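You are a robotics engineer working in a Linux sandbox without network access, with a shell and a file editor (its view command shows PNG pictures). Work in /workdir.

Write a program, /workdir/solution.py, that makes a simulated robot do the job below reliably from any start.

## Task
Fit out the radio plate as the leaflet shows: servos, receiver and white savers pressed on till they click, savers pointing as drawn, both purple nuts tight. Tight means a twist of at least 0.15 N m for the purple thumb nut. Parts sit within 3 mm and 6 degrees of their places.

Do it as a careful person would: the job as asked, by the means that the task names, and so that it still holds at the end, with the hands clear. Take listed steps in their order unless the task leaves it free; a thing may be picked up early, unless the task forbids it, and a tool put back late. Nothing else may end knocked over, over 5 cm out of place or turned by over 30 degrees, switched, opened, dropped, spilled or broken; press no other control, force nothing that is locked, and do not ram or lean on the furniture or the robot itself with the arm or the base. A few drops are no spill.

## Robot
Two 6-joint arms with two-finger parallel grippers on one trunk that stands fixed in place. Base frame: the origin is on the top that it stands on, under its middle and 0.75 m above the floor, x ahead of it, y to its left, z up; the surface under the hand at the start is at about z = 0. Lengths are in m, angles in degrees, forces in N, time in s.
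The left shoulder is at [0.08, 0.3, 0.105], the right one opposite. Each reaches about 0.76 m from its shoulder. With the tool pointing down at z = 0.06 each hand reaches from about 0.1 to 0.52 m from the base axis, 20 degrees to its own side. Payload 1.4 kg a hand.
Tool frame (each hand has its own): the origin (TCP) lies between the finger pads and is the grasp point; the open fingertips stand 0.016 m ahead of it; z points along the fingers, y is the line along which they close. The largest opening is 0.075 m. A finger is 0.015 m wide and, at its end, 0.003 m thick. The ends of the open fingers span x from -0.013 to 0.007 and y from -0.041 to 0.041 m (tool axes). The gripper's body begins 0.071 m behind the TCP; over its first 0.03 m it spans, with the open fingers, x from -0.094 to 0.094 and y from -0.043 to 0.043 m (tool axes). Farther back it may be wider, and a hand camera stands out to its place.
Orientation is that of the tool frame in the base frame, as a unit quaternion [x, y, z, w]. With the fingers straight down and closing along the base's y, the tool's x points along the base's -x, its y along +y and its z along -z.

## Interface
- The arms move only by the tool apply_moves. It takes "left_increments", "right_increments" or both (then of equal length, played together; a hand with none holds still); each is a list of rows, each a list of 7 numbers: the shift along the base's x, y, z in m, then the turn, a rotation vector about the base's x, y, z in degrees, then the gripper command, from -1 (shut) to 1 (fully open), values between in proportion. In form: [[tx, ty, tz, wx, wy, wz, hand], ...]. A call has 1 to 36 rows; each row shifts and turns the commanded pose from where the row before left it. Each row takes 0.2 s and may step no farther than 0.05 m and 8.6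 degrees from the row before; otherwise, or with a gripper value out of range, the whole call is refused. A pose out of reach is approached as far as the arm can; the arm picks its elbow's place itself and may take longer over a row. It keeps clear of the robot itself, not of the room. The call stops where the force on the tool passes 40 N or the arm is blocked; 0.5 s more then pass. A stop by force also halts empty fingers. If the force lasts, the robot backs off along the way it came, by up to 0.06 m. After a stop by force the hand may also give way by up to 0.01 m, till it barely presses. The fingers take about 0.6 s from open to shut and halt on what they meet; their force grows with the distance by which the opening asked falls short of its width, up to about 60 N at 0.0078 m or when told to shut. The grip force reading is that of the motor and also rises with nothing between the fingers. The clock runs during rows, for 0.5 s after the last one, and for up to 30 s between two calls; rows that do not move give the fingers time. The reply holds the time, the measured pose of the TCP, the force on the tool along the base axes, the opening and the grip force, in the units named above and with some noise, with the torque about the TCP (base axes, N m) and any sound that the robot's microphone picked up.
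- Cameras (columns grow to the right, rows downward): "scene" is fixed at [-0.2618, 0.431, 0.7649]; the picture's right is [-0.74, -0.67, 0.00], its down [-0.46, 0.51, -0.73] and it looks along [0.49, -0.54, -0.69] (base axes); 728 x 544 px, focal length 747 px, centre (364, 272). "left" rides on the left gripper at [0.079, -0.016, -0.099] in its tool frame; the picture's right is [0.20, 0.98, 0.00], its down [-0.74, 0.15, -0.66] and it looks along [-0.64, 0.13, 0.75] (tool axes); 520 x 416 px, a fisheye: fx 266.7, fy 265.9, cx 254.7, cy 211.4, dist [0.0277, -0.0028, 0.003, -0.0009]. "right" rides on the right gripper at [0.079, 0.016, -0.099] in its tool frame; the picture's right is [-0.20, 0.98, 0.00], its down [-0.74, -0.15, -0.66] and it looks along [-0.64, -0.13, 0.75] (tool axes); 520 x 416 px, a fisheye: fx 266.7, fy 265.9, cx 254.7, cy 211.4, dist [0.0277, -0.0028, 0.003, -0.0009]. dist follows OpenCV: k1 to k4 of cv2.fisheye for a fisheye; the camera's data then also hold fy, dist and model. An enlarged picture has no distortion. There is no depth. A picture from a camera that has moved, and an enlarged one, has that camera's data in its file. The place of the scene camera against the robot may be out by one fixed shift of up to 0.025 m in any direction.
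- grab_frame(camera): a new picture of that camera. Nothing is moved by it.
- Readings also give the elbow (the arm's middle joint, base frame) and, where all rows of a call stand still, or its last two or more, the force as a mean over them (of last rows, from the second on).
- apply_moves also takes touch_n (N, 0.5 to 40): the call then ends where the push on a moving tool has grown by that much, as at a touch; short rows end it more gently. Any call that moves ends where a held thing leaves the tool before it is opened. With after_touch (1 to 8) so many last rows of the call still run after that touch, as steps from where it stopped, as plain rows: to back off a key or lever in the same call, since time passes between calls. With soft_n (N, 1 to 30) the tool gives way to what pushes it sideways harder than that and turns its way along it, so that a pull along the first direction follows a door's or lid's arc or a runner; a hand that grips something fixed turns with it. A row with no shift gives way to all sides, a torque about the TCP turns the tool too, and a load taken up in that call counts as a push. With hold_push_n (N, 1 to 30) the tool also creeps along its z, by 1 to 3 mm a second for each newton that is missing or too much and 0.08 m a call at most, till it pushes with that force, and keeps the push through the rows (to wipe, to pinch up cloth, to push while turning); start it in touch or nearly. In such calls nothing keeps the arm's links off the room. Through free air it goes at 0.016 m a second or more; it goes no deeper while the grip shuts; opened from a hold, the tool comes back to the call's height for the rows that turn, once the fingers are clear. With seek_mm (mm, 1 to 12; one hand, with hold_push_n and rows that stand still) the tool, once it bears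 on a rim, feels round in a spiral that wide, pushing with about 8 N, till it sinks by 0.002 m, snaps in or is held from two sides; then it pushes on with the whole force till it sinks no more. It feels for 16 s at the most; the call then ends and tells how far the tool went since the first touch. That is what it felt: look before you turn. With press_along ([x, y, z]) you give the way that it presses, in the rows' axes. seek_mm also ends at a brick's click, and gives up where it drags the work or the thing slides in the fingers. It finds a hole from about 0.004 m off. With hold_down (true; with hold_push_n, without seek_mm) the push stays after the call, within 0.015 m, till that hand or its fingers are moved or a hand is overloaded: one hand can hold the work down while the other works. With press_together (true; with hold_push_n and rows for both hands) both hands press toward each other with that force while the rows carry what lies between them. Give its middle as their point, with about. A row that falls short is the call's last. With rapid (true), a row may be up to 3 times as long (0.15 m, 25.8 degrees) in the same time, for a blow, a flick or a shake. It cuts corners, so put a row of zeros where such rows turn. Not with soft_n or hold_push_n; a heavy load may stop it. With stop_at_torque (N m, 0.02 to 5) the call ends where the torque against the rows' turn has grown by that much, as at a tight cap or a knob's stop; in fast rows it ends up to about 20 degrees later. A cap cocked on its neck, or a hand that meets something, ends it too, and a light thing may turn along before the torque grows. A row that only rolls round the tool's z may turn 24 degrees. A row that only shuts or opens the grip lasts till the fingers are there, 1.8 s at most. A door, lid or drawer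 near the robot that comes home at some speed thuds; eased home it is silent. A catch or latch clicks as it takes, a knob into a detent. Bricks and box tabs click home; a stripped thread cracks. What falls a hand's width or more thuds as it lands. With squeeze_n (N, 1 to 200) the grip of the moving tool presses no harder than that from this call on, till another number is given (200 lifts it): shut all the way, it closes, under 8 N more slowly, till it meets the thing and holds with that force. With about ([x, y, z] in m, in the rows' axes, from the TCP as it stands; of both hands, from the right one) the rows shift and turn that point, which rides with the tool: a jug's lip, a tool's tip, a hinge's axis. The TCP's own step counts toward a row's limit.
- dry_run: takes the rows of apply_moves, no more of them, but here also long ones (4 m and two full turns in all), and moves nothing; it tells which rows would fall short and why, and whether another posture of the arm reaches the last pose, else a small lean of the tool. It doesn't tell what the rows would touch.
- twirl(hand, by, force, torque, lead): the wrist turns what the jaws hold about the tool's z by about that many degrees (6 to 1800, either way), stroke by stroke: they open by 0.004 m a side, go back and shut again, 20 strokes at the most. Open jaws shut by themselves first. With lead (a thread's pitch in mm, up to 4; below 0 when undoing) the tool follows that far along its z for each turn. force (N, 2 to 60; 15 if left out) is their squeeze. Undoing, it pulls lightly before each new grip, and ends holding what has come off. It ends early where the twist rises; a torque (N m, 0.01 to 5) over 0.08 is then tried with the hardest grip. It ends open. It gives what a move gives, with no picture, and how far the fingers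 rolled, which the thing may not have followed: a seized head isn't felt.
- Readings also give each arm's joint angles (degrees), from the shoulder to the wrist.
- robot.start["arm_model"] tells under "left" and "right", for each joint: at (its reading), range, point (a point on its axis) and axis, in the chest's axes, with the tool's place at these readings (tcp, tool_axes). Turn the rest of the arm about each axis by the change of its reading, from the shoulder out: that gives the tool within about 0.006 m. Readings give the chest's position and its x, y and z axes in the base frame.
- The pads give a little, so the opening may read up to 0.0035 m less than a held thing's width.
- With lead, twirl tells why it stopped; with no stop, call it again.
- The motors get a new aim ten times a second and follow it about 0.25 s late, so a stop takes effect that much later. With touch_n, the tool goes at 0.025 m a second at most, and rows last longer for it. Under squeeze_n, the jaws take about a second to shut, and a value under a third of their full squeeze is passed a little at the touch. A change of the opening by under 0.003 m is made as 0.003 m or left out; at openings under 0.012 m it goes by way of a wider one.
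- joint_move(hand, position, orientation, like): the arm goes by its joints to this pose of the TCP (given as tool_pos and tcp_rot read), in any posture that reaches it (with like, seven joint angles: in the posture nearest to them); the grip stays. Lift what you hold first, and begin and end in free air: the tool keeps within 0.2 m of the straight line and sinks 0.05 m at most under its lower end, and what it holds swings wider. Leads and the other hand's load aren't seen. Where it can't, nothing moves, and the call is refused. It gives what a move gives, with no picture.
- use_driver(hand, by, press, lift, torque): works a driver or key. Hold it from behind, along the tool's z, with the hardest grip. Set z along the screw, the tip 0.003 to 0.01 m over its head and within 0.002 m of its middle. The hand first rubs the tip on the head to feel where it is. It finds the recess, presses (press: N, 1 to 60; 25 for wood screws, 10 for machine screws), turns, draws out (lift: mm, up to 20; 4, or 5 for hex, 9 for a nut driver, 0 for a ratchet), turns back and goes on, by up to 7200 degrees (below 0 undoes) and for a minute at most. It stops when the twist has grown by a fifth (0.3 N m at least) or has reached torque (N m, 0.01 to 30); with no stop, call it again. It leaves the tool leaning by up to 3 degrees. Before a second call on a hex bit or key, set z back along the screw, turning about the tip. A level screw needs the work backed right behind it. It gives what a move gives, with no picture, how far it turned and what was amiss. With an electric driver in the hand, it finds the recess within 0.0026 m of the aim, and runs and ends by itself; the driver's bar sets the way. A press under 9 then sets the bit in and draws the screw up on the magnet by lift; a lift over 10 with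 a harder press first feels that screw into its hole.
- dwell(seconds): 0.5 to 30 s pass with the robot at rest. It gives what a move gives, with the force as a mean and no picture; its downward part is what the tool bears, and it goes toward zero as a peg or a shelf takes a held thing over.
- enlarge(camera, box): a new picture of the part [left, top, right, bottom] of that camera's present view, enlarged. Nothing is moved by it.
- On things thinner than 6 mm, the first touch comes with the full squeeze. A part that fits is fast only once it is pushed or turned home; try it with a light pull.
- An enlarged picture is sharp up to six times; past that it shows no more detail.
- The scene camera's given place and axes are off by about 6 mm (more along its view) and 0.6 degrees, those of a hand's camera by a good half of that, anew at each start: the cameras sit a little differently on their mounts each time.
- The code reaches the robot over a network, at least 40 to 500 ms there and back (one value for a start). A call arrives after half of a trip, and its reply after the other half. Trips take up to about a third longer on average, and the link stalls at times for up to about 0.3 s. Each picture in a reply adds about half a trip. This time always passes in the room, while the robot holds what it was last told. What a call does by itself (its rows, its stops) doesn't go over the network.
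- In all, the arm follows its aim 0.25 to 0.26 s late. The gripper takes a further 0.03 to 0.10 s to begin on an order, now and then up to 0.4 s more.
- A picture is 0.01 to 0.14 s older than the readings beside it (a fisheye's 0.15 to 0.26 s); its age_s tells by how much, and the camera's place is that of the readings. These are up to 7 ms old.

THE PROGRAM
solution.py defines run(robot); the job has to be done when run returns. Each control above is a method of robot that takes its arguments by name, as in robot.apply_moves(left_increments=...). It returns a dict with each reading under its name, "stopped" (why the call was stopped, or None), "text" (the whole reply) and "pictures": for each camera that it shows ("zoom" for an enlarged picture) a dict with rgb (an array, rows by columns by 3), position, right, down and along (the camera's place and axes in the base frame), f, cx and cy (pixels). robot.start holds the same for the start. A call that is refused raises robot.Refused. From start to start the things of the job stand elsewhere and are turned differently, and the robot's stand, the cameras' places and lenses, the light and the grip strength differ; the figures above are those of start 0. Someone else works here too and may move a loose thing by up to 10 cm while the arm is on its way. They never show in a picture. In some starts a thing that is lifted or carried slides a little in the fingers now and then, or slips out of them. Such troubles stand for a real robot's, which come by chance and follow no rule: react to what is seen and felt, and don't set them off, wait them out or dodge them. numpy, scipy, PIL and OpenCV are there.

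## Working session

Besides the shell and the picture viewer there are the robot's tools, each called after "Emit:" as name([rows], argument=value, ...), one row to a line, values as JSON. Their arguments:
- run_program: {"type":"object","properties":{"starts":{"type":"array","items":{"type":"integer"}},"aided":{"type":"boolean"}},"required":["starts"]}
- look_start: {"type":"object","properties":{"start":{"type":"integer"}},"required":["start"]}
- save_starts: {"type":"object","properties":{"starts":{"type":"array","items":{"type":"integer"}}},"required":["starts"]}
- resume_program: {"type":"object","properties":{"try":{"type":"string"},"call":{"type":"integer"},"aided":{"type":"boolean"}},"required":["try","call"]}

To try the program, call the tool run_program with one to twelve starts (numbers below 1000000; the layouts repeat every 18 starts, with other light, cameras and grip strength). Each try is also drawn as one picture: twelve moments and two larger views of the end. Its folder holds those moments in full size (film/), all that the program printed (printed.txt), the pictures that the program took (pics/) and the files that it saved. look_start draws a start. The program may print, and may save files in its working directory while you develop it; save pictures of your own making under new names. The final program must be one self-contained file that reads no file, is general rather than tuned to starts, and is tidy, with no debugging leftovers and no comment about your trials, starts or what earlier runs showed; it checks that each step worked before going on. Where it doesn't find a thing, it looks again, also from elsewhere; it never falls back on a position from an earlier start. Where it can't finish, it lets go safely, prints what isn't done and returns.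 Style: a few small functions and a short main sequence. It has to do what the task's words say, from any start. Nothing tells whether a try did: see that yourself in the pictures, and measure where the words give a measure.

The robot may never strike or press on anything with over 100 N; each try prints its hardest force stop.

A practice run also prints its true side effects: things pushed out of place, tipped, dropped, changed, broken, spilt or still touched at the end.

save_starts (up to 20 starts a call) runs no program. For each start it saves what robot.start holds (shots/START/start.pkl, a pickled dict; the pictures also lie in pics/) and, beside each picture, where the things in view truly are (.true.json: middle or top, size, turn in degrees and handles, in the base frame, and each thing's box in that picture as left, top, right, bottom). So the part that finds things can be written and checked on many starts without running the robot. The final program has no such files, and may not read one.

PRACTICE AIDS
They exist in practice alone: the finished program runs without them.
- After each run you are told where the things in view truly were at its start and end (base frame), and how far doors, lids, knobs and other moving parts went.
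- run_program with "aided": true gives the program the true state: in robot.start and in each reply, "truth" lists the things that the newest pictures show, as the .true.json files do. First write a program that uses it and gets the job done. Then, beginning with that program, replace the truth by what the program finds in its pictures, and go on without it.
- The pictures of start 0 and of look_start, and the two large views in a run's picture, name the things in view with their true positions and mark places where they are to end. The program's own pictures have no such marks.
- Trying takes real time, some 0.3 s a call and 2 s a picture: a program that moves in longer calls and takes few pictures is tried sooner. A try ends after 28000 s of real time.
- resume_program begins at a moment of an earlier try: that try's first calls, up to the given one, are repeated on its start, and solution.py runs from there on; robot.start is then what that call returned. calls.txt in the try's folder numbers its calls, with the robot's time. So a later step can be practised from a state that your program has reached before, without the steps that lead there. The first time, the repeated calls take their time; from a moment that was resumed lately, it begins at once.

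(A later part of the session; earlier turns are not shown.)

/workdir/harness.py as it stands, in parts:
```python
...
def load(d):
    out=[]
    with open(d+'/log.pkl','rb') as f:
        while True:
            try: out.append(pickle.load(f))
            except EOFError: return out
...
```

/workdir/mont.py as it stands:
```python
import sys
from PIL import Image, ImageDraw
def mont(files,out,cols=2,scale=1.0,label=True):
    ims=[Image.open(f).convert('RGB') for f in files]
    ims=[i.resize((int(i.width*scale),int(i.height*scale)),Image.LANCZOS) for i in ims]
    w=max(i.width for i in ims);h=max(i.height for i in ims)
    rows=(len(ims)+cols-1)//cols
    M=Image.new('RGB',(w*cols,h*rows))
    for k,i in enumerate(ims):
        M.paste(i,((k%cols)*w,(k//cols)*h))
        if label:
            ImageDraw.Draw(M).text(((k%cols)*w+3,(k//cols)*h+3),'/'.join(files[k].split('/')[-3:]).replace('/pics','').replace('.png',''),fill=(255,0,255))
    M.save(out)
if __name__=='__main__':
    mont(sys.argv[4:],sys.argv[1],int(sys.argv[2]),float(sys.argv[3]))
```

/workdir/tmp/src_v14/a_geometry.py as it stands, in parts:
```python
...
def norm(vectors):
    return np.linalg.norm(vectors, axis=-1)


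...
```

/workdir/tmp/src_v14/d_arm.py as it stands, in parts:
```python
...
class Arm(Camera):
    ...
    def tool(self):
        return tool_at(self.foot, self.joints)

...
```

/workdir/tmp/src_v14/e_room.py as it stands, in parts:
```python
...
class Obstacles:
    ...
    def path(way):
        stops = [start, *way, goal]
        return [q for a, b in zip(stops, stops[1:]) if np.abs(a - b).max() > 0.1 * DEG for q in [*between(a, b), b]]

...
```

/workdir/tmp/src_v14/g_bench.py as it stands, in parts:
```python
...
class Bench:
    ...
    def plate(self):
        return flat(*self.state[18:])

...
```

View /workdir/tmp/m.png

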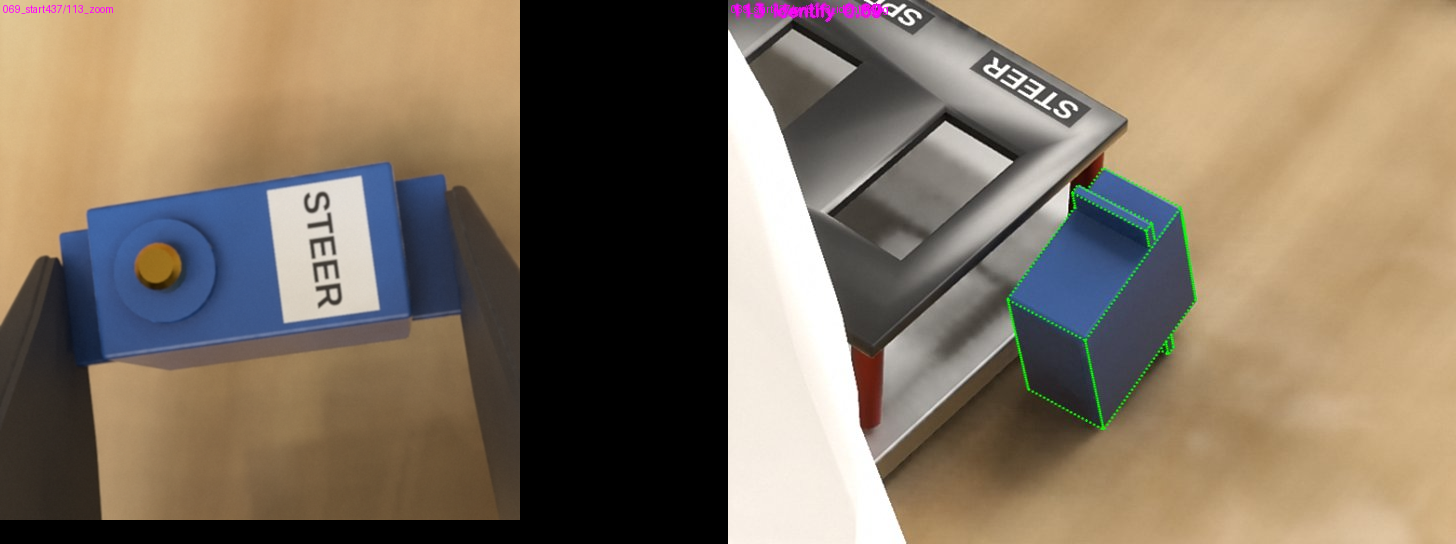

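```bash
cd /workdir && cat > tmp/slips.py <<'E'
from harness import *
import glob,re,numpy as np,os
runs=0
for d in sorted(glob.glob('runs/0[3-6]*_start*')):
    if not os.path.exists(d+'/log.txt'): continue
    txt=open(d+'/log.txt').read()
    if 'STEP 5' in txt or 'left the tool' in txt: runs+=1
    ns=[(int(m[1]),m[2]) for m in re.finditer(r'\[(\d+)\]   >> apply_moves stopped in row (\d+) \(\w+ hand\): the held thing left',txt)]
    if not ns: continue
    try: L=load(d)
    except Exception as e: continue
    for n,row in ns:
        pl=[m for m in re.finditer(r'\[(\d+)\] PLAN (\w+ \w+)',txt) if int(m[1])<=n]
        if not pl: continue
        name=pl[-1][2]; last=None; plate=None; tool=None
        for k,nm,kw,r in L:
            for t in r.get('truth',[]):
                if t['name']=='radio plate': plate=t
            if k==n:
                side='left' if 'left_increments' in kw else 'right'; tool=np.array(r[side+'_tool_pos']); nrows=len(kw[side+'_increments'])
            if n<=k<n+10 and tool is not None:
                c=[t for t in r.get('truth',[]) if t['name'].startswith(name.split()[0]) and name.split()[1] in t['name']]
                if c: last=min(c,key=lambda t:np.linalg.norm((t['centre']-tool)[:2]))
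        if last and plate:
            a=np.radians(plate['yaw']); v=np.array(last['centre'][:2])-plate['centre'][:2]; u=np.array([v@[np.cos(a),np.sin(a)],v@[-np.sin(a),np.cos(a)]])
            print(d[5:],name,'row',row,'/',nrows,'toolz %.3f'%tool[2],'z',last['centre'][2],'tilt',last['tilt'],'to plate %.0f'%(1e3*np.linalg.norm((np.abs(u)-[.1,.048]).clip(0))))
        else: print(d[5:],name,row,'?')
print(runs)
E
./py tmp/slips.py
```

```text
034_start54 red servo row 9 / 18 toolz 0.120 z 0.01 tilt 90 to plate 84
037_start73 orange battery row 9 / 9 toolz 0.059 z 0.015 tilt 90 to plate 262
037_start80 orange battery row 9 / 9 toolz 0.100 z 0.058 tilt 0 to plate 0
037_start82 orange battery row 4 / 32 toolz 0.102 z 0.015 tilt 90 to plate 83
037_start87 red servo row 14 / 34 toolz 0.081 z 0.01 tilt 90 to plate 124
038_start73 red servo row 8 / 9 toolz 0.073 z 0.01 tilt 90 to plate 187
038_start80 yellow bar row 4 / 9 toolz 0.103 z 0.076 tilt 0 to plate 0
038_start82 red servo row 6 / 13 toolz 0.127 z 0.01 tilt 90 to plate 147
038_start82 orange battery row 6 / 32 toolz 0.116 z 0.015 tilt 0 to plate 88
038_start87 red servo row 5 / 36 toolz 0.095 z 0.022 tilt 0 to plate 28
038_start97 yellow bar row 4 / 9 toolz 0.106 z 0.076 tilt 0 to plate 0
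041_start220 red servo row 7 / 9 toolz 0.076 z 0.01 tilt 90 to plate 144
041_start220 yellow bar row 4 / 9 toolz 0.105 z 0.076 tilt 0 to plate 0
041_start225 blue servo row 11 / 34 toolz 0.102 z 0.01 tilt 90 to plate 156
041_start231 purple nut row 10 / 11 toolz 0.120 z 0.092 tilt 0 to plate 0
044_start221 blue servo row 5 / 36 toolz 0.076 z 0.01 tilt 90 to plate 199
044_start221 orange battery row 7 / 20 toolz 0.209 z 0.015 tilt 0 to plate 94
044_start231 purple nut row 11 / 11 toolz 0.117 z 0.092 tilt 0 to plate 0
046_start252 red servo row 7 / 9 toolz 0.051 z 0.01 tilt 90 to plate 169
046_start253 orange battery row 8 / 9 toolz 0.059 z 0.015 tilt 0 to plate 90
046_start261 blue servo row 9 / 13 toolz 0.088 z 0.01 tilt 90 to plate 166
048_start303 orange battery row 6 / 9 toolz 0.059 z 0.015 tilt 0 to plate 128
048_start307 blue servo row 9 / 9 toolz 0.075 z 0.022 tilt 0 to plate 98
048_start309 red servo row 9 / 9 toolz 0.076 z 0.01 tilt 90 to plate 104
049_start313 red servo row 33 / 33 toolz 0.064 z 0.022 tilt 0 to plate 166
049_start314 yellow bar row 4 / 9 toolz 0.104 z 0.076 tilt 0 to plate 0
049_start315 yellow bar row 3 / 9 toolz 0.099 z 0.076 tilt 0 to plate 0
055_start1017 yellow bar row 4 / 9 toolz 0.103 z 0.076 tilt 0 to plate 0
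055_start320 blue servo row 5 / 36 toolz 0.090 z 0.01 tilt 90 to plate 145
060_start404 blue servo row 7 / 9 toolz 0.076 z 0.022 tilt 0 to plate 128
060_start411 blue servo row 6 / 9 toolz 0.045 z 0.038 tilt 0 to plate 0
068_start419 blue servo row 5 / 36 toolz 0.113 z 0.02 tilt 167 to plate 316
068_start419 red servo row 6 / 9 toolz 0.040 z 0.01 tilt 90 to plate 175
069_start424 blue servo row 9 / 9 toolz 0.034 z 0.01 tilt 90 to plate 183
069_start437 blue servo row 11 / 19 toolz 0.129 z 0.025 tilt 74 to plate 15
069_start440 blue servo row 6 / 36 toolz 0.101 z 0.01 tilt 90 to plate 133
069_start440 yellow bar row 4 / 9 toolz 0.102 z 0.076 tilt 0 to plate 0
069_start441 red servo row 7 / 9 toolz 0.053 z 0.01 tilt 90 to plate 208
069_start441 yellow bar row 4 / 9 toolz 0.101 z 0.076 tilt 0 to plate 0
112
```

```bash
cd /workdir && awk -F'[][]' '$2>=235 && $2<=380' runs/069_start429/log.txt | grep -v -E "see_plate|see_held" | cut -c1-170; echo; awk -F'[][]' '$2>=305 && $2<=345' runs/069_start427/log.txt | grep -v -E "see_plate|see_held" | cut -c1-170;  echo; awk -F'[][]' '$2>=365 && $2<=410' runs/069_start428/log.txt | grep -v -E "see_plate|see_held" | cut -c1-170; cat tmp/geo.py
```

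```text
[237] lower -1.0394051269506446
[240] too deep -0.0
[243] OFF yellow b [ 1.  -0.2 30.3 -0.5 -0.3 -0.4] F [-1.0, 0.0, 1.3] de 0.0
[250] OFF yellow b [-0.6 -0.7 21.   0.1 -0.2 -0.2] F [-0.3, -1.1, 1.4] de 0.0
[253] OFF yellow b [ 0.1 -0.1 21.3  0.1  0.  -0. ] F [1.1, -1.0, 1.6] de 0.0
[256] OFF yellow b [-0.   1.8  7.5  3.3  0.1  0.6] F [1.2, -0.5, 1.3] de 0.0
[258] press 4 [-0.5 -0.1 -1.7 -0.1  0.2  0.1] [-0.2, -1.1, 3.0]
[260] OFF yellow b [ 0.4  2.  -4.6  3.8 -0.2  0.7] F [-0.2, -1.1, 3.0] de 0.0
[265] OFF yellow b [-0.6  1.5 20.6 -1.2  0.1  0.1] F [-0.3, -0.5, 1.4] de 0.0
[268] OFF yellow b [ 0.8  1.5 18.6 -1.1  0.6 -0.4] F [0.5, -1.5, 2.0] de 0.0
[271] OFF yellow b [ 0.   0.1 20.4 -0.1  0.1 -0.2] F [0.4, -1.9, 1.3] de 0.0
[274] OFF yellow b [ 0.  -0.4 13.9 -0.2 -0.  -0.2] F [1.2, -0.9, 5.7] de 0.0
[276] press 4 [-0.2  0.   0.   0.1 -0.2  0.1] [2.0, -0.7, 15.4]
[278] OFF yellow b [-0.2 -0.7 12.6  2.1  0.3 -0.2] F [2.0, -0.7, 15.4] de 0.0
[279] SETBACK it does not go home
[287] set down [-0.6  0.  -1.9 -0.1 -0.  -0.1] [-0.3, -1.1, 1.2]
[291] PLAN yellow bar right 0 [0. 0.] None
[293] loose yellow bar 0.65 0.65 [-0.2  0.   0.3 -0.1  0.2 -0. ]
[293] see_loose score 0.65/266 [ 278.6 -300.7    1.8] 1.4s
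[295] lower -1.0627881782944784
[298] too deep 0.0
[301] OFF yellow b [-0.3 -0.5 30.8 -0.2  0.2 -0. ] F [-4.0, -2.2, -2.5] de 0.0
[306] OFF yellow b [-0.4 -1.3 21.   0.   0.1  0. ] F [0.1, -1.2, 2.1] de 0.0
[309] OFF yellow b [-0.   0.3 21.3  0.3  0.   0.3] F [1.1, 0.0, 1.4] de 0.0
[312] OFF yellow b [ 0.1  1.8  6.6  3.4 -0.1  0.9] F [0.8, -0.4, 1.9] de 0.0
[314] press 4 [ 0.  -0.2 -1.2  0.   0.1 -0. ] [-1.6, -0.6, 3.4]
[316] OFF yellow b [ 0.7  4.  -5.4  2.3 -0.   0.6] F [-1.6, -0.6, 3.4] de 0.0
[321] OFF yellow b [ 0.   0.6 18.7 -1.   0.4 -0.1] F [-1.2, -0.2, 0.4] de 0.0
[324] OFF yellow b [-0.3  1.2 14.2 -1.   0.3 -0.1] F [0.3, -0.7, 5.2] de 0.0
[326] press 4 [-0.1  0.  -0.1 -0.  -0.2 -0. ] [3.0, -1.1, 15.9]
[328] OFF yellow b [-0.4  0.5 12.6  2.3  0.3 -0.1] F [3.0, -1.1, 15.9] de 0.0
[329] SETBACK it does not go home
[337] set down [ 0.  -0.  -2.1 -0.3 -0.  -0. ] [0.6, -0.2, 1.9]
[341] PLAN yellow bar right 0 [0. 0.] None
[343] loose yellow bar 0.73 0.73 [0. 0. 0. 0. 0. 0.]
[343] see_loose score 0.73/267 [157.6 -76.    5.9] 1.4s
[346] lower 0.36761065498554235
[349] too deep 0.3
[353] OFF yellow b [ 0.2  1.1 31.7 -0.1 -0.2  0.8] F [-4.0, -1.3, -2.0] de 0.0
[358] OFF yellow b [ 1.3  0.9 19.8  0.8 -0.2 -0.7] F [-0.6, -2.2, 1.5] de 0.0
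[361] OFF yellow b [ 0.1  1.1 18.9  1.4 -0.3 -0.1] F [-0.8, -0.3, 1.9] de 0.0
[365] OFF yellow b [ 0.7 -0.4 21.6 -1.2 -0.3  0.1] F [0.5, -0.7, 0.8] de 0.0
[368] OFF yellow b [ 0.3  1.2  8.2  2.  -0.5  0.6] F [0.5, -0.6, 1.7] de 0.0
[370] press 4 [-0.1  0.  -1.5 -0.   0.1 -0.2] [-1.7, -0.3, 4.3]
[372] OFF yellow b [ 0.4  3.3 -4.6  0.9 -0.3  0.2] F [-1.7, -0.3, 4.3] de 0.0
[376] OFF yellow b [-0.3 -0.1 21.2  0.   0.3 -0.3] F [0.0, -0.3, 2.2] de 0.0
[379] OFF yellow b [-0.3 -1.4 15.1  1.   0.2  0. ] F [1.5, -0.8, 7.6] de 0.0

[311] OFF purple n [-3.7  1.2 13.4 -0.5  0.3  0.4] F [1.1, -0.1, 1.1] de 0.0
[314] OFF purple n [-4.4  0.2 11.5 -0.3  0.5  0.6] F [-1.3, 0.6, 11.8] de 0.0
[324] OFF purple n [-3.7 -0.8 11.9  0.2 -0.   0.4] F [2.2, -0.1, 1.4] de 0.0
[330] SETBACK something is in the way
[340] set down [-0.8 -0.9 -0.7  0.   0.3 -0.1] [0.2, -0.3, 5.3]
[344] PLAN purple nut right 0 [0. 0.] None

[372] OFF purple n [ 0.1  2.8 14.6 -0.   0.3 -0. ] F [0.2, -1.0, 1.0] de 0.0
[380] OFF purple n [-1.4  3.3 16.   0.5  0.5  0.1] F [0.5, -0.6, 2.2] de 0.0
[383] OFF purple n [-1.   3.  10.6  0.7 -0.7  0.3] F [1.3, 1.0, 10.8] de 0.0
[393] OFF purple n [-0.3  2.8 15.2  0.5  0.5 -0.1] F [0.6, -1.4, 1.4] de 1.3
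[399] SETBACK something is in the way
[408] set down [-0.   1.9  2.   0.4 -0.   0. ] [1.4, -0.2, 7.4]
from sol import *; from harness import load; import sys,pickle
np.set_printoptions(precision=1,suppress=True,linewidth=220)
run=sys.argv[1]; b=pickle.load(open('runs/%s/ck_1.pkl'%run,'rb')); side=sys.argv[4] if len(sys.argv)>4 else 'right'
arm=[a for a in b.arms if a.name==side][0]
for n,name,k,r in load('runs/'+run):
    if int(sys.argv[2])<=n<=int(sys.argv[3]) and side+'_tool_pos' in r:
        q=joints_for(arm.given_foot,arm.pose_in(r))+arm.offsets; T,P,A=linkage(arm.foot,q)
        H=put(T,HAND_BODY)
        print(n,name[:5],'q',q/DEG,'tcp',T[:3,3]/MM,'elbow',P[2]/MM,'j4',P[3]/MM,'j5',P[4]/MM,'cam',(T@arm.mount)[:3,3]/MM,'low',H[H[:,2].argmin()]/MM,'F',r[side+'_contact_force'])
```

```bash
cd /workdir && awk -F'[][]' '$2>=379 && $2<=395' runs/069_start429/log.txt | cut -c1-150;  awk -F'[][]' '$2>=251 && $2<=261' runs/069_start429/log.txt | cut -c1-250; ls runs/069_start429/ov | grep -E "^02(5[2-9]|60|7[78])"; python3 mont.py tmp/m.png 3 0.9 runs/069_start429/ov/025[2-9]* runs/069_start429/ov/0260*; cat > tmp/t429.py <<'E'
from harness import *
L=load('runs/069_start429')
for n,name,kw,r in L:
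    if 251<=n<=279:
        print(n,name,kw.get('camera'),[(t['centre'],t['yaw'],t['tilt']) for t in r.get('truth',[]) if t['name'].startswith('yellow')], r.get('right_tool_pos'))
E
./py tmp/t429.py
```

```text
[379] see_plate score 0.65/261 (array([ 0.3,  0.2, -0.5,  0. , -0.1, -0. ]), array([ 335.4, -131. ,  -90.8]), array([-1. , -0.3, -0.4, -1.2, -0.2, -0.
[379] OFF yellow b [-0.3 -1.4 15.1  1.   0.2  0. ] F [1.5, -0.8, 7.6] de 0.0
[383] see_held score 0.63/195 [ 0.  -0.1  0.1 -0.2  0.1  0.1] 1.4s
[384] see_plate score 0.71/245 (array([-0.2, -0.1, -0.7, -0. , -0.1,  0. ]), array([ 335.2, -131. ,  -90.8]), array([-1. , -0.3, -0.4, -1.2, -0.2, -0.
[384] OFF yellow b [-0.   0.2 20.1 -0.2  0.5 -0.2] F [0.3, -1.1, 1.8] de -2.9
[386] see_held score 0.67/165 [ 0.9  0.1 -0.4  0.2 -0.7 -0.3] 1.3s
[387] see_plate score 0.65/264 (array([-0.4, -0.1, -0.4, -0. ,  0.2,  0.1]), array([ 335.2, -131. ,  -90.7]), array([-1. , -0.3, -0.4, -1.2, -0.2, -0.
[387] OFF yellow b [-0.2 -0.2 11.6  0.8  0.2  0.1] F [0.9, -0.2, 1.1] de -2.9
[389] press 4 [-0.3 -0.1 -0.  -0.2  0.   0. ] [-0.8, -1.7, 5.1]
[390] see_held score 0.67/142 [-1.8 -0.1  0.8 -0.   1.2  0.2] 1.4s
[391] see_plate score 0.64/260 (array([-0.1, -0.1, -0.5, -0.1, -0. , -0. ]), array([ 335.1, -130.9,  -90.8]), array([-1. , -0.3, -0.4, -1.2, -0.2, -0.
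[391] OFF yellow b [ 0.1  1.8 -1.6 -0.5  0.  -0. ] F [-0.8, -1.7, 5.1] de -2.9
[394] see_plate score 0.70/289 (array([-0.3, -0.8, -0. , -0.2, -0.2, -0. ]), array([ 334.7, -131.1,  -90.9]), array([-1. , -0.3, -0.4, -1.2, -0.2, -0.
[395] placed [-0.6 -0.4  1.2 -3.4 -0.3 -0.2] 0.7563626309423427
[395] see_placed score 0.75/246  3.6s
[395] CHECKPOINT 6
[395] STEP 7 t 722.9
[252] see_held score 0.69/193 [ 0.1  0.  -0.1  0.   0.   0. ] 1.6s
[253] see_plate score 0.66/254 (array([ 0.2,  0.1, -1. ,  0.1, -0. ,  0. ]), array([ 336. , -130.9,  -90.7]), array([-1. , -0.3, -0.5, -1.3, -0.2, -0.3]), array([-7.9,  6.9, -1.4])) 1.3s
[253] OFF yellow b [ 0.1 -0.1 21.3  0.1  0.  -0. ] F [1.1, -1.0, 1.6] de 0.0
[255] see_held score 0.71/150 [-1.8 -0.1  3.5 -0.1 -3.1 -0.5] 1.3s
[256] see_plate score 0.62/257 (array([ 0.3, -0. , -1.1, -0.1, -0.1, -0. ]), array([ 336. , -130.8,  -90.8]), array([-1. , -0.3, -0.5, -1.3, -0.2, -0.3]), array([-7.9,  6.9, -1.4])) 1.4s
[256] OFF yellow b [-0.   1.8  7.5  3.3  0.1  0.6] F [1.2, -0.5, 1.3] de 0.0
[258] press 4 [-0.5 -0.1 -1.7 -0.1  0.2  0.1] [-0.2, -1.1, 3.0]
[259] see_held score 0.70/139 [-0.2  0.   0.4 -0.  -0.6 -0. ] 1.4s
[260] see_plate score 0.65/264 (array([-0.1,  0.1, -0.8, -0. ,  0. ,  0. ]), array([ 335.9, -130.8,  -90.8]), array([-1. , -0.3, -0.5, -1.2, -0.2, -0.3]), array([-7.9,  6.9, -1.4])) 1.5s
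[260] OFF yellow b [ 0.4  2.  -4.6  3.8 -0.2  0.7] F [-0.2, -1.1, 3.0] de 0.0
0252_see_held.jpg
0253_see_plate.jpg
0255_see_held.jpg
0256_see_plate.jpg
0259_see_held.jpg
0260_see_plate.jpg
0277_see_held.jpg
0278_see_plate.jpg
251 apply_moves None [([0.333, -0.2, 0.098], -90.0, 1)] [0.3317, -0.2011, 0.1098]
252 enlarge right [([0.333, -0.2, 0.098], -90.0, 1)] None
253 enlarge right [([0.333, -0.2, 0.098], -90.0, 1)] None
254 apply_moves None [([0.333, -0.2, 0.088], -90.0, 1)] [0.3316, -0.2008, 0.0996]
255 enlarge right [([0.333, -0.2, 0.088], -90.0, 1)] None
256 enlarge right [([0.333, -0.2, 0.088], -90.0, 1)] None
257 apply_moves None [([0.333, -0.2, 0.078], -90.0, 1)] [0.3319, -0.201, 0.0898]
258 apply_moves None [([0.333, -0.2, 0.076], -90.0, 1)] [0.3314, -0.2011, 0.0881]
259 enlarge right [([0.333, -0.2, 0.076], -90.0, 1)] None
260 enlarge right [([0.333, -0.2, 0.076], -90.0, 1)] None
261 apply_moves None [([0.333, -0.2, 0.097], -90.0, 1)] [0.3313, -0.201, 0.1091]
262 apply_moves None [([0.331, -0.198, 0.101], -91.0, 4)] [0.3302, -0.1996, 0.1136]
263 apply_moves None [([0.332, -0.199, 0.101], -91.0, 4)] [0.3315, -0.2004, 0.114]
264 enlarge right [([0.332, -0.199, 0.101], -91.0, 4)] None
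265 enlarge right [([0.332, -0.199, 0.101], -91.0, 4)] None
266 apply_moves None [([0.33, -0.2, 0.1], -91.0, 3)] [0.3297, -0.2013, 0.1128]
267 enlarge right [([0.331, -0.2, 0.1], -91.0, 3)] None
268 enlarge right [([0.331, -0.2, 0.1], -91.0, 3)] None
269 apply_moves None [([0.329, -0.199, 0.102], -91.0, 2)] [0.3278, -0.2004, 0.1143]
270 enlarge right [([0.329, -0.199, 0.102], -91.0, 2)] None
271 enlarge right [([0.329, -0.199, 0.102], -91.0, 2)] None
272 apply_moves None [([0.328, -0.199, 0.096], -91.0, 2)] [0.3273, -0.2004, 0.1077]
273 enlarge right [([0.328, -0.199, 0.096], -91.0, 2)] None
274 enlarge right [([0.328, -0.199, 0.096], -91.0, 2)] None
275 apply_moves None [([0.328, -0.199, 0.094], -91.0, 0)] [0.3271, -0.2005, 0.1055]
276 apply_moves None [([0.328, -0.199, 0.094], -91.0, 0)] [0.3269, -0.2005, 0.1055]
277 enlarge right [([0.328, -0.199, 0.094], -91.0, 0)] None
278 enlarge right [([0.328, -0.199, 0.094], -91.0, 0)] None
279 apply_moves None [([0.329, -0.198, 0.11], -91.0, 1)] [0.3277, -0.1997, 0.1224]
```

View /workdir/tmp/m.png

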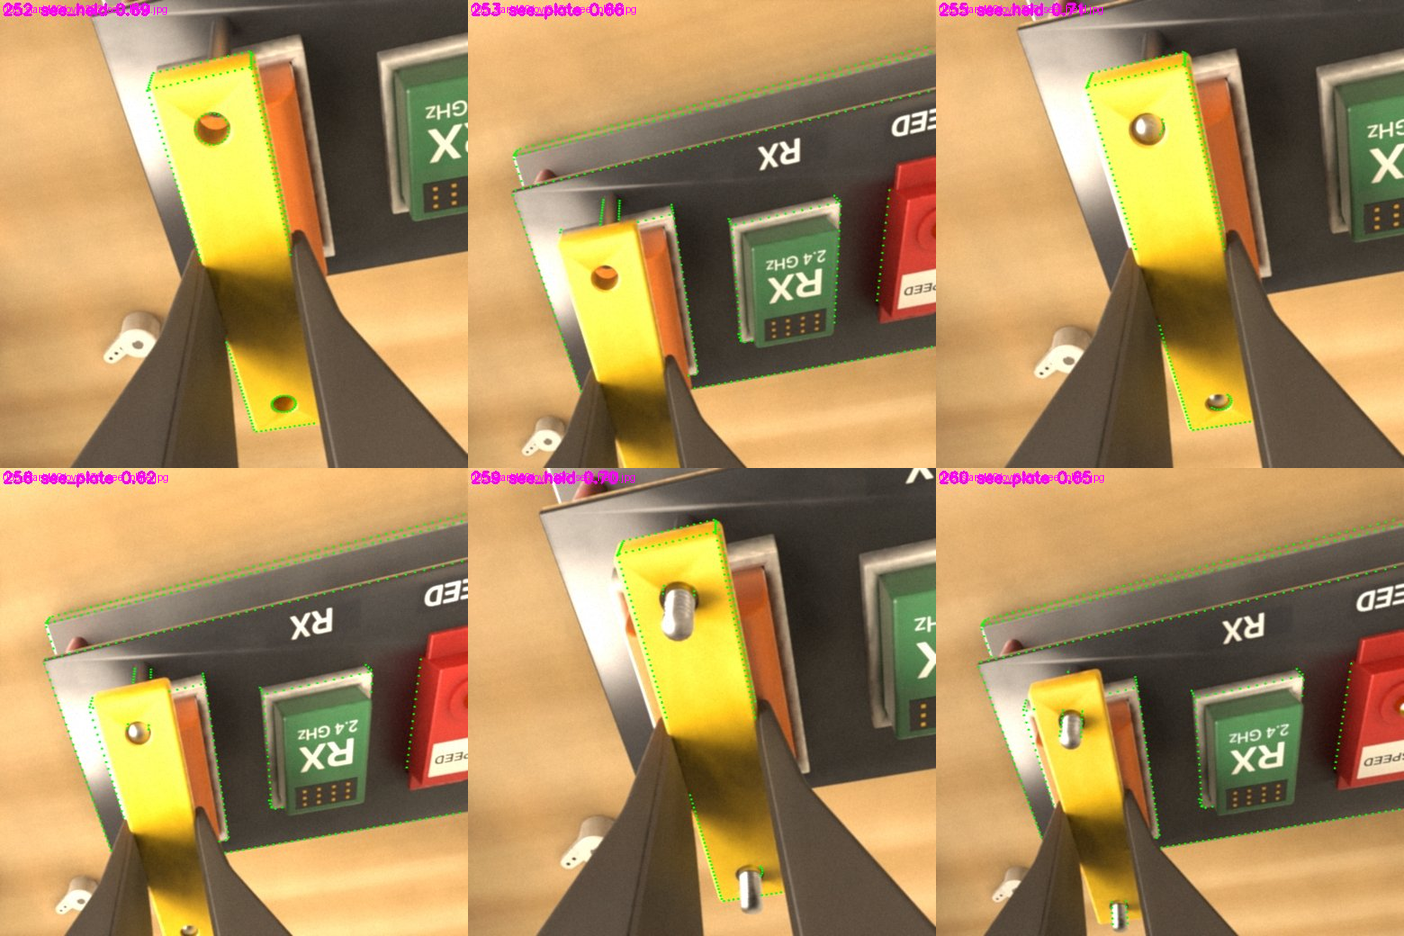

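```bash
cd /workdir && awk -F'[][]' '$2>=283 && $2<=312' runs/069_start427/log.txt | grep -v -E "see_plate|see_held" | cut -c1-170; ./py tmp/geo.py 069_start427 286 332 | cut -c1-230 | awk 'NR%2==0'; awk -F'[][]' '$2>=335 && $2<=372' runs/069_start428/log.txt | grep -v -E "see_plate|see_held" | cut -c1-170; ./py tmp/geo.py 069_start428 345 400 | cut -c1-230| awk 'NR%2==0'
```

```text
[287] OFF purple n [-1.   3.  11.7 -0.3 -0.   0.1] F [-0.1, -0.9, 3.1] de 0.0
[295] OFF purple n [-1.5  0.6 11.4  0.3 -0.2  0.6] F [1.2, -0.8, 0.9] de 0.0
[303] OFF purple n [-1.4 -0.4 12.2 -0.  -0.1  0.6] F [1.0, 1.3, 1.7] de 0.0
[311] OFF purple n [-3.7  1.2 13.4 -0.5  0.3  0.4] F [1.1, -0.1, 1.1] de 0.0
289 apply q [ 87.3 -19.4 123.3  77.   89.5 -89.7] tcp [ 121.4 -123.9  112.5] elbow [  67.5 -369.8  354. ] j4 [  79.2 -117.8  353.2] j5 [  79.2 -119.   279.2] cam [ 199.2 -144.5  214.2] low [130.5 -78.1 182.7] F [0.1, -0.6, 3.6]
291 apply q [ 87.5 -18.5 123.   77.   89.5 -89.4] tcp [ 121.1 -122.6  111.5] elbow [  67.8 -366.   355.3] j4 [  79.  -114.   352.1] j5 [  78.9 -115.9  278.2] cam [ 198.9 -142.3  213.4] low [130.3 -76.2 181.3] F [1.1, -0.3, 2.1]
293 apply q [ 87.2 -19.1 123.2  76.8  89.5 -89.9] tcp [ 121.7 -122.7  112.3] elbow [  67.4 -368.6  354.4] j4 [  79.5 -116.7  353. ] j5 [  79.5 -117.9  279. ] cam [ 199.5 -143.1  213.9] low [130.7 -76.9 182.5] F [1.2, -0.8, 0.9]
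297 apply q [ 87.5 -19.3 123.5  76.4  89.7 -89.6] tcp [ 121.7 -122.1  111.8] elbow [  67.6 -369.4  354.2] j4 [  78.8 -117.4  352.4] j5 [  78.8 -118.2  278.4] cam [ 199.1 -143.3  213.7] low [130.5 -76.8 182.3] F [0.1, -0.3, 1.9]
299 apply q [ 87.3 -19.2 123.1  77.   89.8 -89.6] tcp [ 122.5 -123.1  113.2] elbow [  67.5 -369.   354.3] j4 [  79.3 -117.   353.6] j5 [  79.3 -118.2  279.6] cam [ 199.6 -143.9  215.3] low [131.2 -77.4 183.5] F [1.6, 1.2, 1.1]
301 apply q [ 87.4 -19.3 123.2  76.7  89.6 -89.6] tcp [ 121.6 -121.9  113. ] elbow [  67.6 -369.2  354.2] j4 [  79.1 -117.2  353.6] j5 [  79.  -118.   279.6] cam [ 199.2 -143.1  214.7] low [130.5 -76.6 183.5] F [1.0, 1.3, 1.7]
305 apply q [ 86.9 -19.3 123.2  76.7  89.5 -89.7] tcp [ 123.2 -122.4  112.9] elbow [  66.9 -369.2  354.2] j4 [  80.7 -117.4  353.5] j5 [  80.7 -118.1  279.5] cam [ 200.6 -144.2  214.6] low [132.5 -77.1 183.4] F [1.1, 0.6, 1.9]
307 apply q [ 86.9 -19.1 122.6  77.   89.7 -90. ] tcp [ 123.6 -121.2  114.9] elbow [  67.  -368.4  354.5] j4 [  80.8 -116.5  355.4] j5 [  80.8 -117.2  281.5] cam [ 201.  -142.6  216.7] low [132.5 -75.9 185.4] F [0.7, -0.6, 1.9]
309 apply q [ 86.8 -19.6 123.1  76.9  89.9 -90.2] tcp [ 124.2 -122.9  114.5] elbow [  66.8 -370.6  353.7] j4 [  80.7 -118.8  354.9] j5 [  80.7 -119.3  280.9] cam [ 201.2 -144.3  216.6] low [132.7 -77.7 185.1] F [1.1, -0.1, 1.1]
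315 apply q [  86.1  -22.1  124.9   76.4   90.5 -103.5] tcp [ 127.3 -119.2  114. ] elbow [  65.3 -381.3  349.6] j4 [  82.3 -129.7  353.8] j5 [  82.3 -128.7  279.8] cam [ 206.1 -125.4  216.8] low [  41.5 -180.2  183.4] F [-1.7, 2.8
317 apply q [ 87.2 -18.8 123.1  76.7  89.9 -89.5] tcp [ 123.1 -121.9  112.3] elbow [  67.5 -367.2  354.9] j4 [  79.6 -115.2  352.6] j5 [  79.5 -116.5  278.7] cam [ 200.  -142.6  214.6] low [131.8 -76.1 182.5] F [0.5, 0.5, 1.9]
319 apply q [ 86.9 -19.2 123.2  76.9  89.7 -89.9] tcp [ 123.3 -123.1  112.7] elbow [  67.  -368.8  354.4] j4 [  80.6 -116.9  353.2] j5 [  80.5 -118.1  279.2] cam [ 200.7 -144.1  214.6] low [132.3 -77.5 182.9] F [0.3, -0.9, 2.3]
321 apply q [ 86.7 -19.2 122.7  77.   89.8 -89.9] tcp [ 124.3 -121.8  114.8] elbow [  66.8 -368.8  354.4] j4 [  81.2 -116.9  355.3] j5 [  81.1 -117.7  281.3] cam [ 201.4 -143.5  216.8] low [133.2 -76.6 185.3] F [1.0, -0.6, 2.1]
325 apply q [ 86.9 -19.3 123.4  76.4  89.9 -89.9] tcp [ 124.2 -121.9  112.5] elbow [  66.9 -369.5  354.1] j4 [  80.7 -117.6  352.9] j5 [  80.7 -118.2  278.9] cam [ 201.1 -143.7  214.6] low [132.9 -76.8 183.1] F [0.3, 0.6, 3.1]
327 apply q [ 86.8 -19.3 123.   77.1  89.5 -90. ] tcp [ 123.4 -123.4  113.8] elbow [  66.8 -369.5  354.1] j4 [  81.  -117.7  354.4] j5 [  80.9 -118.7  280.4] cam [ 200.9 -144.6  215.5] low [132.5 -77.9 184.1] F [-0.3, 0.0, 2.0]
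329 apply q [ 86.5 -19.4 123.1  76.9  89.8 -90.4] tcp [ 125.  -123.   113.7] elbow [  66.5 -369.6  354.1] j4 [  82.  -117.8  354.2] j5 [  81.9 -118.7  280.2] cam [ 202.2 -144.2  215.7] low [133.8 -77.6 184.2] F [0.9, 0.2, 1.3]
331 joint q [ 86.3 -19.  122.9  77.   89.6 -90.6] tcp [ 125.3 -122.4  113.3] elbow [  66.4 -368.   354.7] j4 [  82.6 -116.2  353.8] j5 [  82.6 -117.4  279.8] cam [ 202.7 -143.2  215.2] low [134.2 -76.7 183.5] F [0.7, 0.0, 0.5]
[337] placed [ 0.5 -0.2 -0.6 -0.5 -0.2 -0.6] 0.38612062893452126
[337] see_placed score 0.75/294  3.4s
[337] CHECKPOINT 6
[337] STEP 7 t 736.1
[338] PLAN purple nut right 0 [0. 0.] None
[340] loose purple nut 0.67 0.68 [ 0.1 -0.1 -0.3 -0.1  0.  -2.6]
[340] see_loose score 0.68/176 [ 407.5 -410.3    8.4] 1.1s
[342] lower 0.6847219068230048
[345] too deep 0.4
[348] OFF purple n [ 0.4 -1.8 18.8 -0.2  0.2 -0.9] F [0.0, -0.1, 0.9] de 0.0
[356] OFF purple n [ 0.3 -1.4 11.4 -0.5 -0.   0.1] F [0.2, -0.6, 1.4] de 0.0
[364] OFF purple n [-0.2  3.  16.2  0.8  0.2 -0. ] F [0.8, -1.2, 2.0] de 0.0
[372] OFF purple n [ 0.1  2.8 14.6 -0.   0.3 -0. ] F [0.2, -1.0, 1.0] de 0.0
349 apply q [  17.6    4.8   98.9   77.3   89.9 -100. ] tcp [ 363.  -245.1  121.2] elbow [ 106.4 -281.   361.4] j4 [ 346.9 -205.   361.6] j5 [ 345.6 -205.4  287.6] cam [ 384.9 -319.3  218.1] low [ 406.9 -229.4  191.3] F [-3.9, -1.
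351 apply q [ 17.5   4.6 100.9  75.1  90.1 -99.4] tcp [ 363.9 -245.8  113.4] elbow [ 105.7 -281.3  361.4] j4 [ 346.2 -205.4  353.7] j5 [ 345.5 -205.7  279.7] cam [ 384.2 -320.1  210.6] low [ 362.1 -141.2  183.9] F [0.1, -0.3, 1.6]
353 apply q [ 17.7   4.5 100.9  75.2  90.1 -99.5] tcp [ 363.4 -245.   114. ] elbow [ 105.3 -281.3  361.5] j4 [ 345.5 -204.7  354.3] j5 [ 344.8 -205.   280.3] cam [ 384.  -319.2  211.2] low [ 361.1 -140.4  184.5] F [0.5, -0.6, 2.1]
357 apply q [  17.2    4.5  100.6   75.2   89.8 -100. ] tcp [ 364.7 -246.   114.9] elbow [ 105.3 -281.6  361.5] j4 [ 346.2 -206.9  355.4] j5 [ 345.7 -207.   281.4] cam [ 385.2 -320.8  211.7] low [ 407.9 -230.7  185.6] F [1.0, -0.5
359 apply q [ 17.3   4.4 100.8  74.9  89.9 -99.6] tcp [ 364.7 -245.8  114.8] elbow [ 104.7 -281.7  361.5] j4 [ 345.4 -206.5  355.2] j5 [ 345.2 -206.6  281.2] cam [ 384.4 -320.6  211.7] low [ 407.7 -230.8  185.7] F [0.7, -0.8, 1.1]
361 apply q [ 17.3   4.8 100.4  75.2  90.1 -99.5] tcp [ 365.7 -246.2  115.1] elbow [ 106.3 -281.3  361.4] j4 [ 347.1 -206.3  355.4] j5 [ 346.7 -206.4  281.4] cam [ 385.4 -320.8  212.2] low [ 363.9 -141.8  185.8] F [0.2, -0.9, 0.6]
365 apply q [ 17.4   4.6 100.3  75.1  90.3 -99.8] tcp [ 366.6 -245.8  116.3] elbow [ 105.6 -281.4  361.4] j4 [ 346.3 -205.9  356.4] j5 [ 346.3 -205.9  282.4] cam [ 386.2 -320.1  213.7] low [ 363.5 -141.3  186.8] F [1.3, -0.8, 1.9]
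367 apply q [ 17.7   4.6 100.5  74.8  90.5 -99.2] tcp [ 366.6 -244.8  115.5] elbow [ 105.6 -281.2  361.4] j4 [ 345.8 -204.5  355.4] j5 [ 345.9 -204.5  281.4] cam [ 385.6 -319.   213.1] low [ 283.6 -180.9  185.7] F [-0.4, -0.8, 1.4
369 apply q [ 17.4   4.5 100.5  75.   89.9 -99.6] tcp [ 365.6 -245.2  115.5] elbow [ 105.3 -281.5  361.5] j4 [ 346.  -206.3  355.9] j5 [ 345.9 -206.3  281.9] cam [ 385.2 -320.2  212.3] low [ 408.5 -230.3  186.5] F [-0.1, -0.6, 0.3
373 apply q [ 17.4   4.3 100.4  74.8  90.2 -99.8] tcp [ 367.3 -245.6  117.3] elbow [ 104.4 -281.8  361.5] j4 [ 345.1 -206.6  357.4] j5 [ 345.7 -206.4  283.4] cam [ 386.  -320.4  214.5] low [ 283.7 -182.4  187.5] F [1.5, -0.2, 3.1]
375 apply q [ 17.3   4.3 100.7  74.7  90.  -99.5] tcp [ 366.1 -245.7  115.9] elbow [ 104.1 -281.9  361.6] j4 [ 344.9 -206.9  356.2] j5 [ 345.3 -206.8  282.2] cam [ 384.8 -320.8  212.8] low [ 283.1 -182.3  186.6] F [-0.5, -2.2, 1.3
377 apply q [ 17.3   3.8 100.8  74.5  90.  -99.8] tcp [ 366.7 -245.7  117.8] elbow [ 102.2 -282.6  361.7] j4 [ 343.1 -207.8  357.9] j5 [ 344.2 -207.4  284. ] cam [ 384.8 -321.   214.6] low [ 282.9 -182.8  187.8] F [0.3, -0.7, 2.2]
381 apply q [ 17.8   4.5 101.8  73.6  90.7 -99.4] tcp [ 366.3 -245.   110.9] elbow [ 105.  -281.3  361.5] j4 [ 344.9 -204.1  350.6] j5 [ 345.1 -204.1  276.6] cam [ 385.5 -318.7  208.8] low [ 282.9 -181.2  180.6] F [1.3, 1.0, 10.8]
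385 apply q [  17.5    2.7  100.4   75.1   90.9 -110.8] tcp [ 373.  -242.9  125.6] elbow [  97.3 -283.9  362. ] j4 [ 337.9 -208.   364.7] j5 [ 340.  -207.4  290.7] cam [ 403.4 -311.8  224.1] low [ 277.  -196.6  193.1] F [-1.4, 1.2
387 apply q [  16.9    4.5  100.    75.2   89.9 -100. ] tcp [ 367.4 -247.2  117.9] elbow [ 105.1 -281.9  361.5] j4 [ 346.5 -208.6  358.2] j5 [ 346.8 -208.5  284.2] cam [ 386.4 -322.3  214.7] low [ 329.7 -273.2  188.7] F [-0.1, -0.
389 apply q [ 17.    4.5  99.9  75.2  89.8 -99.7] tcp [ 367.5 -246.5  118.1] elbow [ 105.2 -281.8  361.5] j4 [ 346.5 -208.1  358.5] j5 [ 346.9 -208.   284.5] cam [ 386.1 -321.9  214.8] low [ 329.6 -272.4  188.8] F [0.8, -1.7, 2.2]
391 apply q [ 17.1   4.4 100.2  75.2  89.8 -99.8] tcp [ 366.4 -246.4  117.2] elbow [ 104.8 -281.9  361.5] j4 [ 345.9 -207.9  357.6] j5 [ 346.2 -207.9  283.6] cam [ 385.5 -321.7  213.9] low [ 328.8 -272.4  188. ] F [0.6, -1.4, 1.4]
395 apply q [ 17.7   4.5  99.8  75.3  90.5 -99.1] tcp [ 367.2 -244.8  119.5] elbow [ 104.9 -281.4  361.5] j4 [ 345.2 -204.7  359.3] j5 [ 345.7 -204.5  285.3] cam [ 385.5 -319.1  217.1] low [ 284.  -180.7  189.3] F [-0.1, -0.7, 1.5
397 apply q [ 17.1   4.1  99.7  75.4  90.1 -99.7] tcp [ 367.6 -246.9  121.1] elbow [ 103.6 -282.3  361.6] j4 [ 344.8 -208.3  361.2] j5 [ 345.7 -208.   287.2] cam [ 385.6 -322.   218.2] low [ 284.2 -183.5  191.1] F [0.2, -0.7, 2.5]
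399 apply q [ 17.3   4.3  99.7  75.3  90.  -99.7] tcp [ 367.8 -245.5  120.3] elbow [ 104.3 -281.9  361.5] j4 [ 345.2 -207.   360.5] j5 [ 346.  -206.8  286.5] cam [ 386.1 -320.6  217.3] low [ 284.3 -182.3  190.6] F [0.4, -0.4, 2.2]
```

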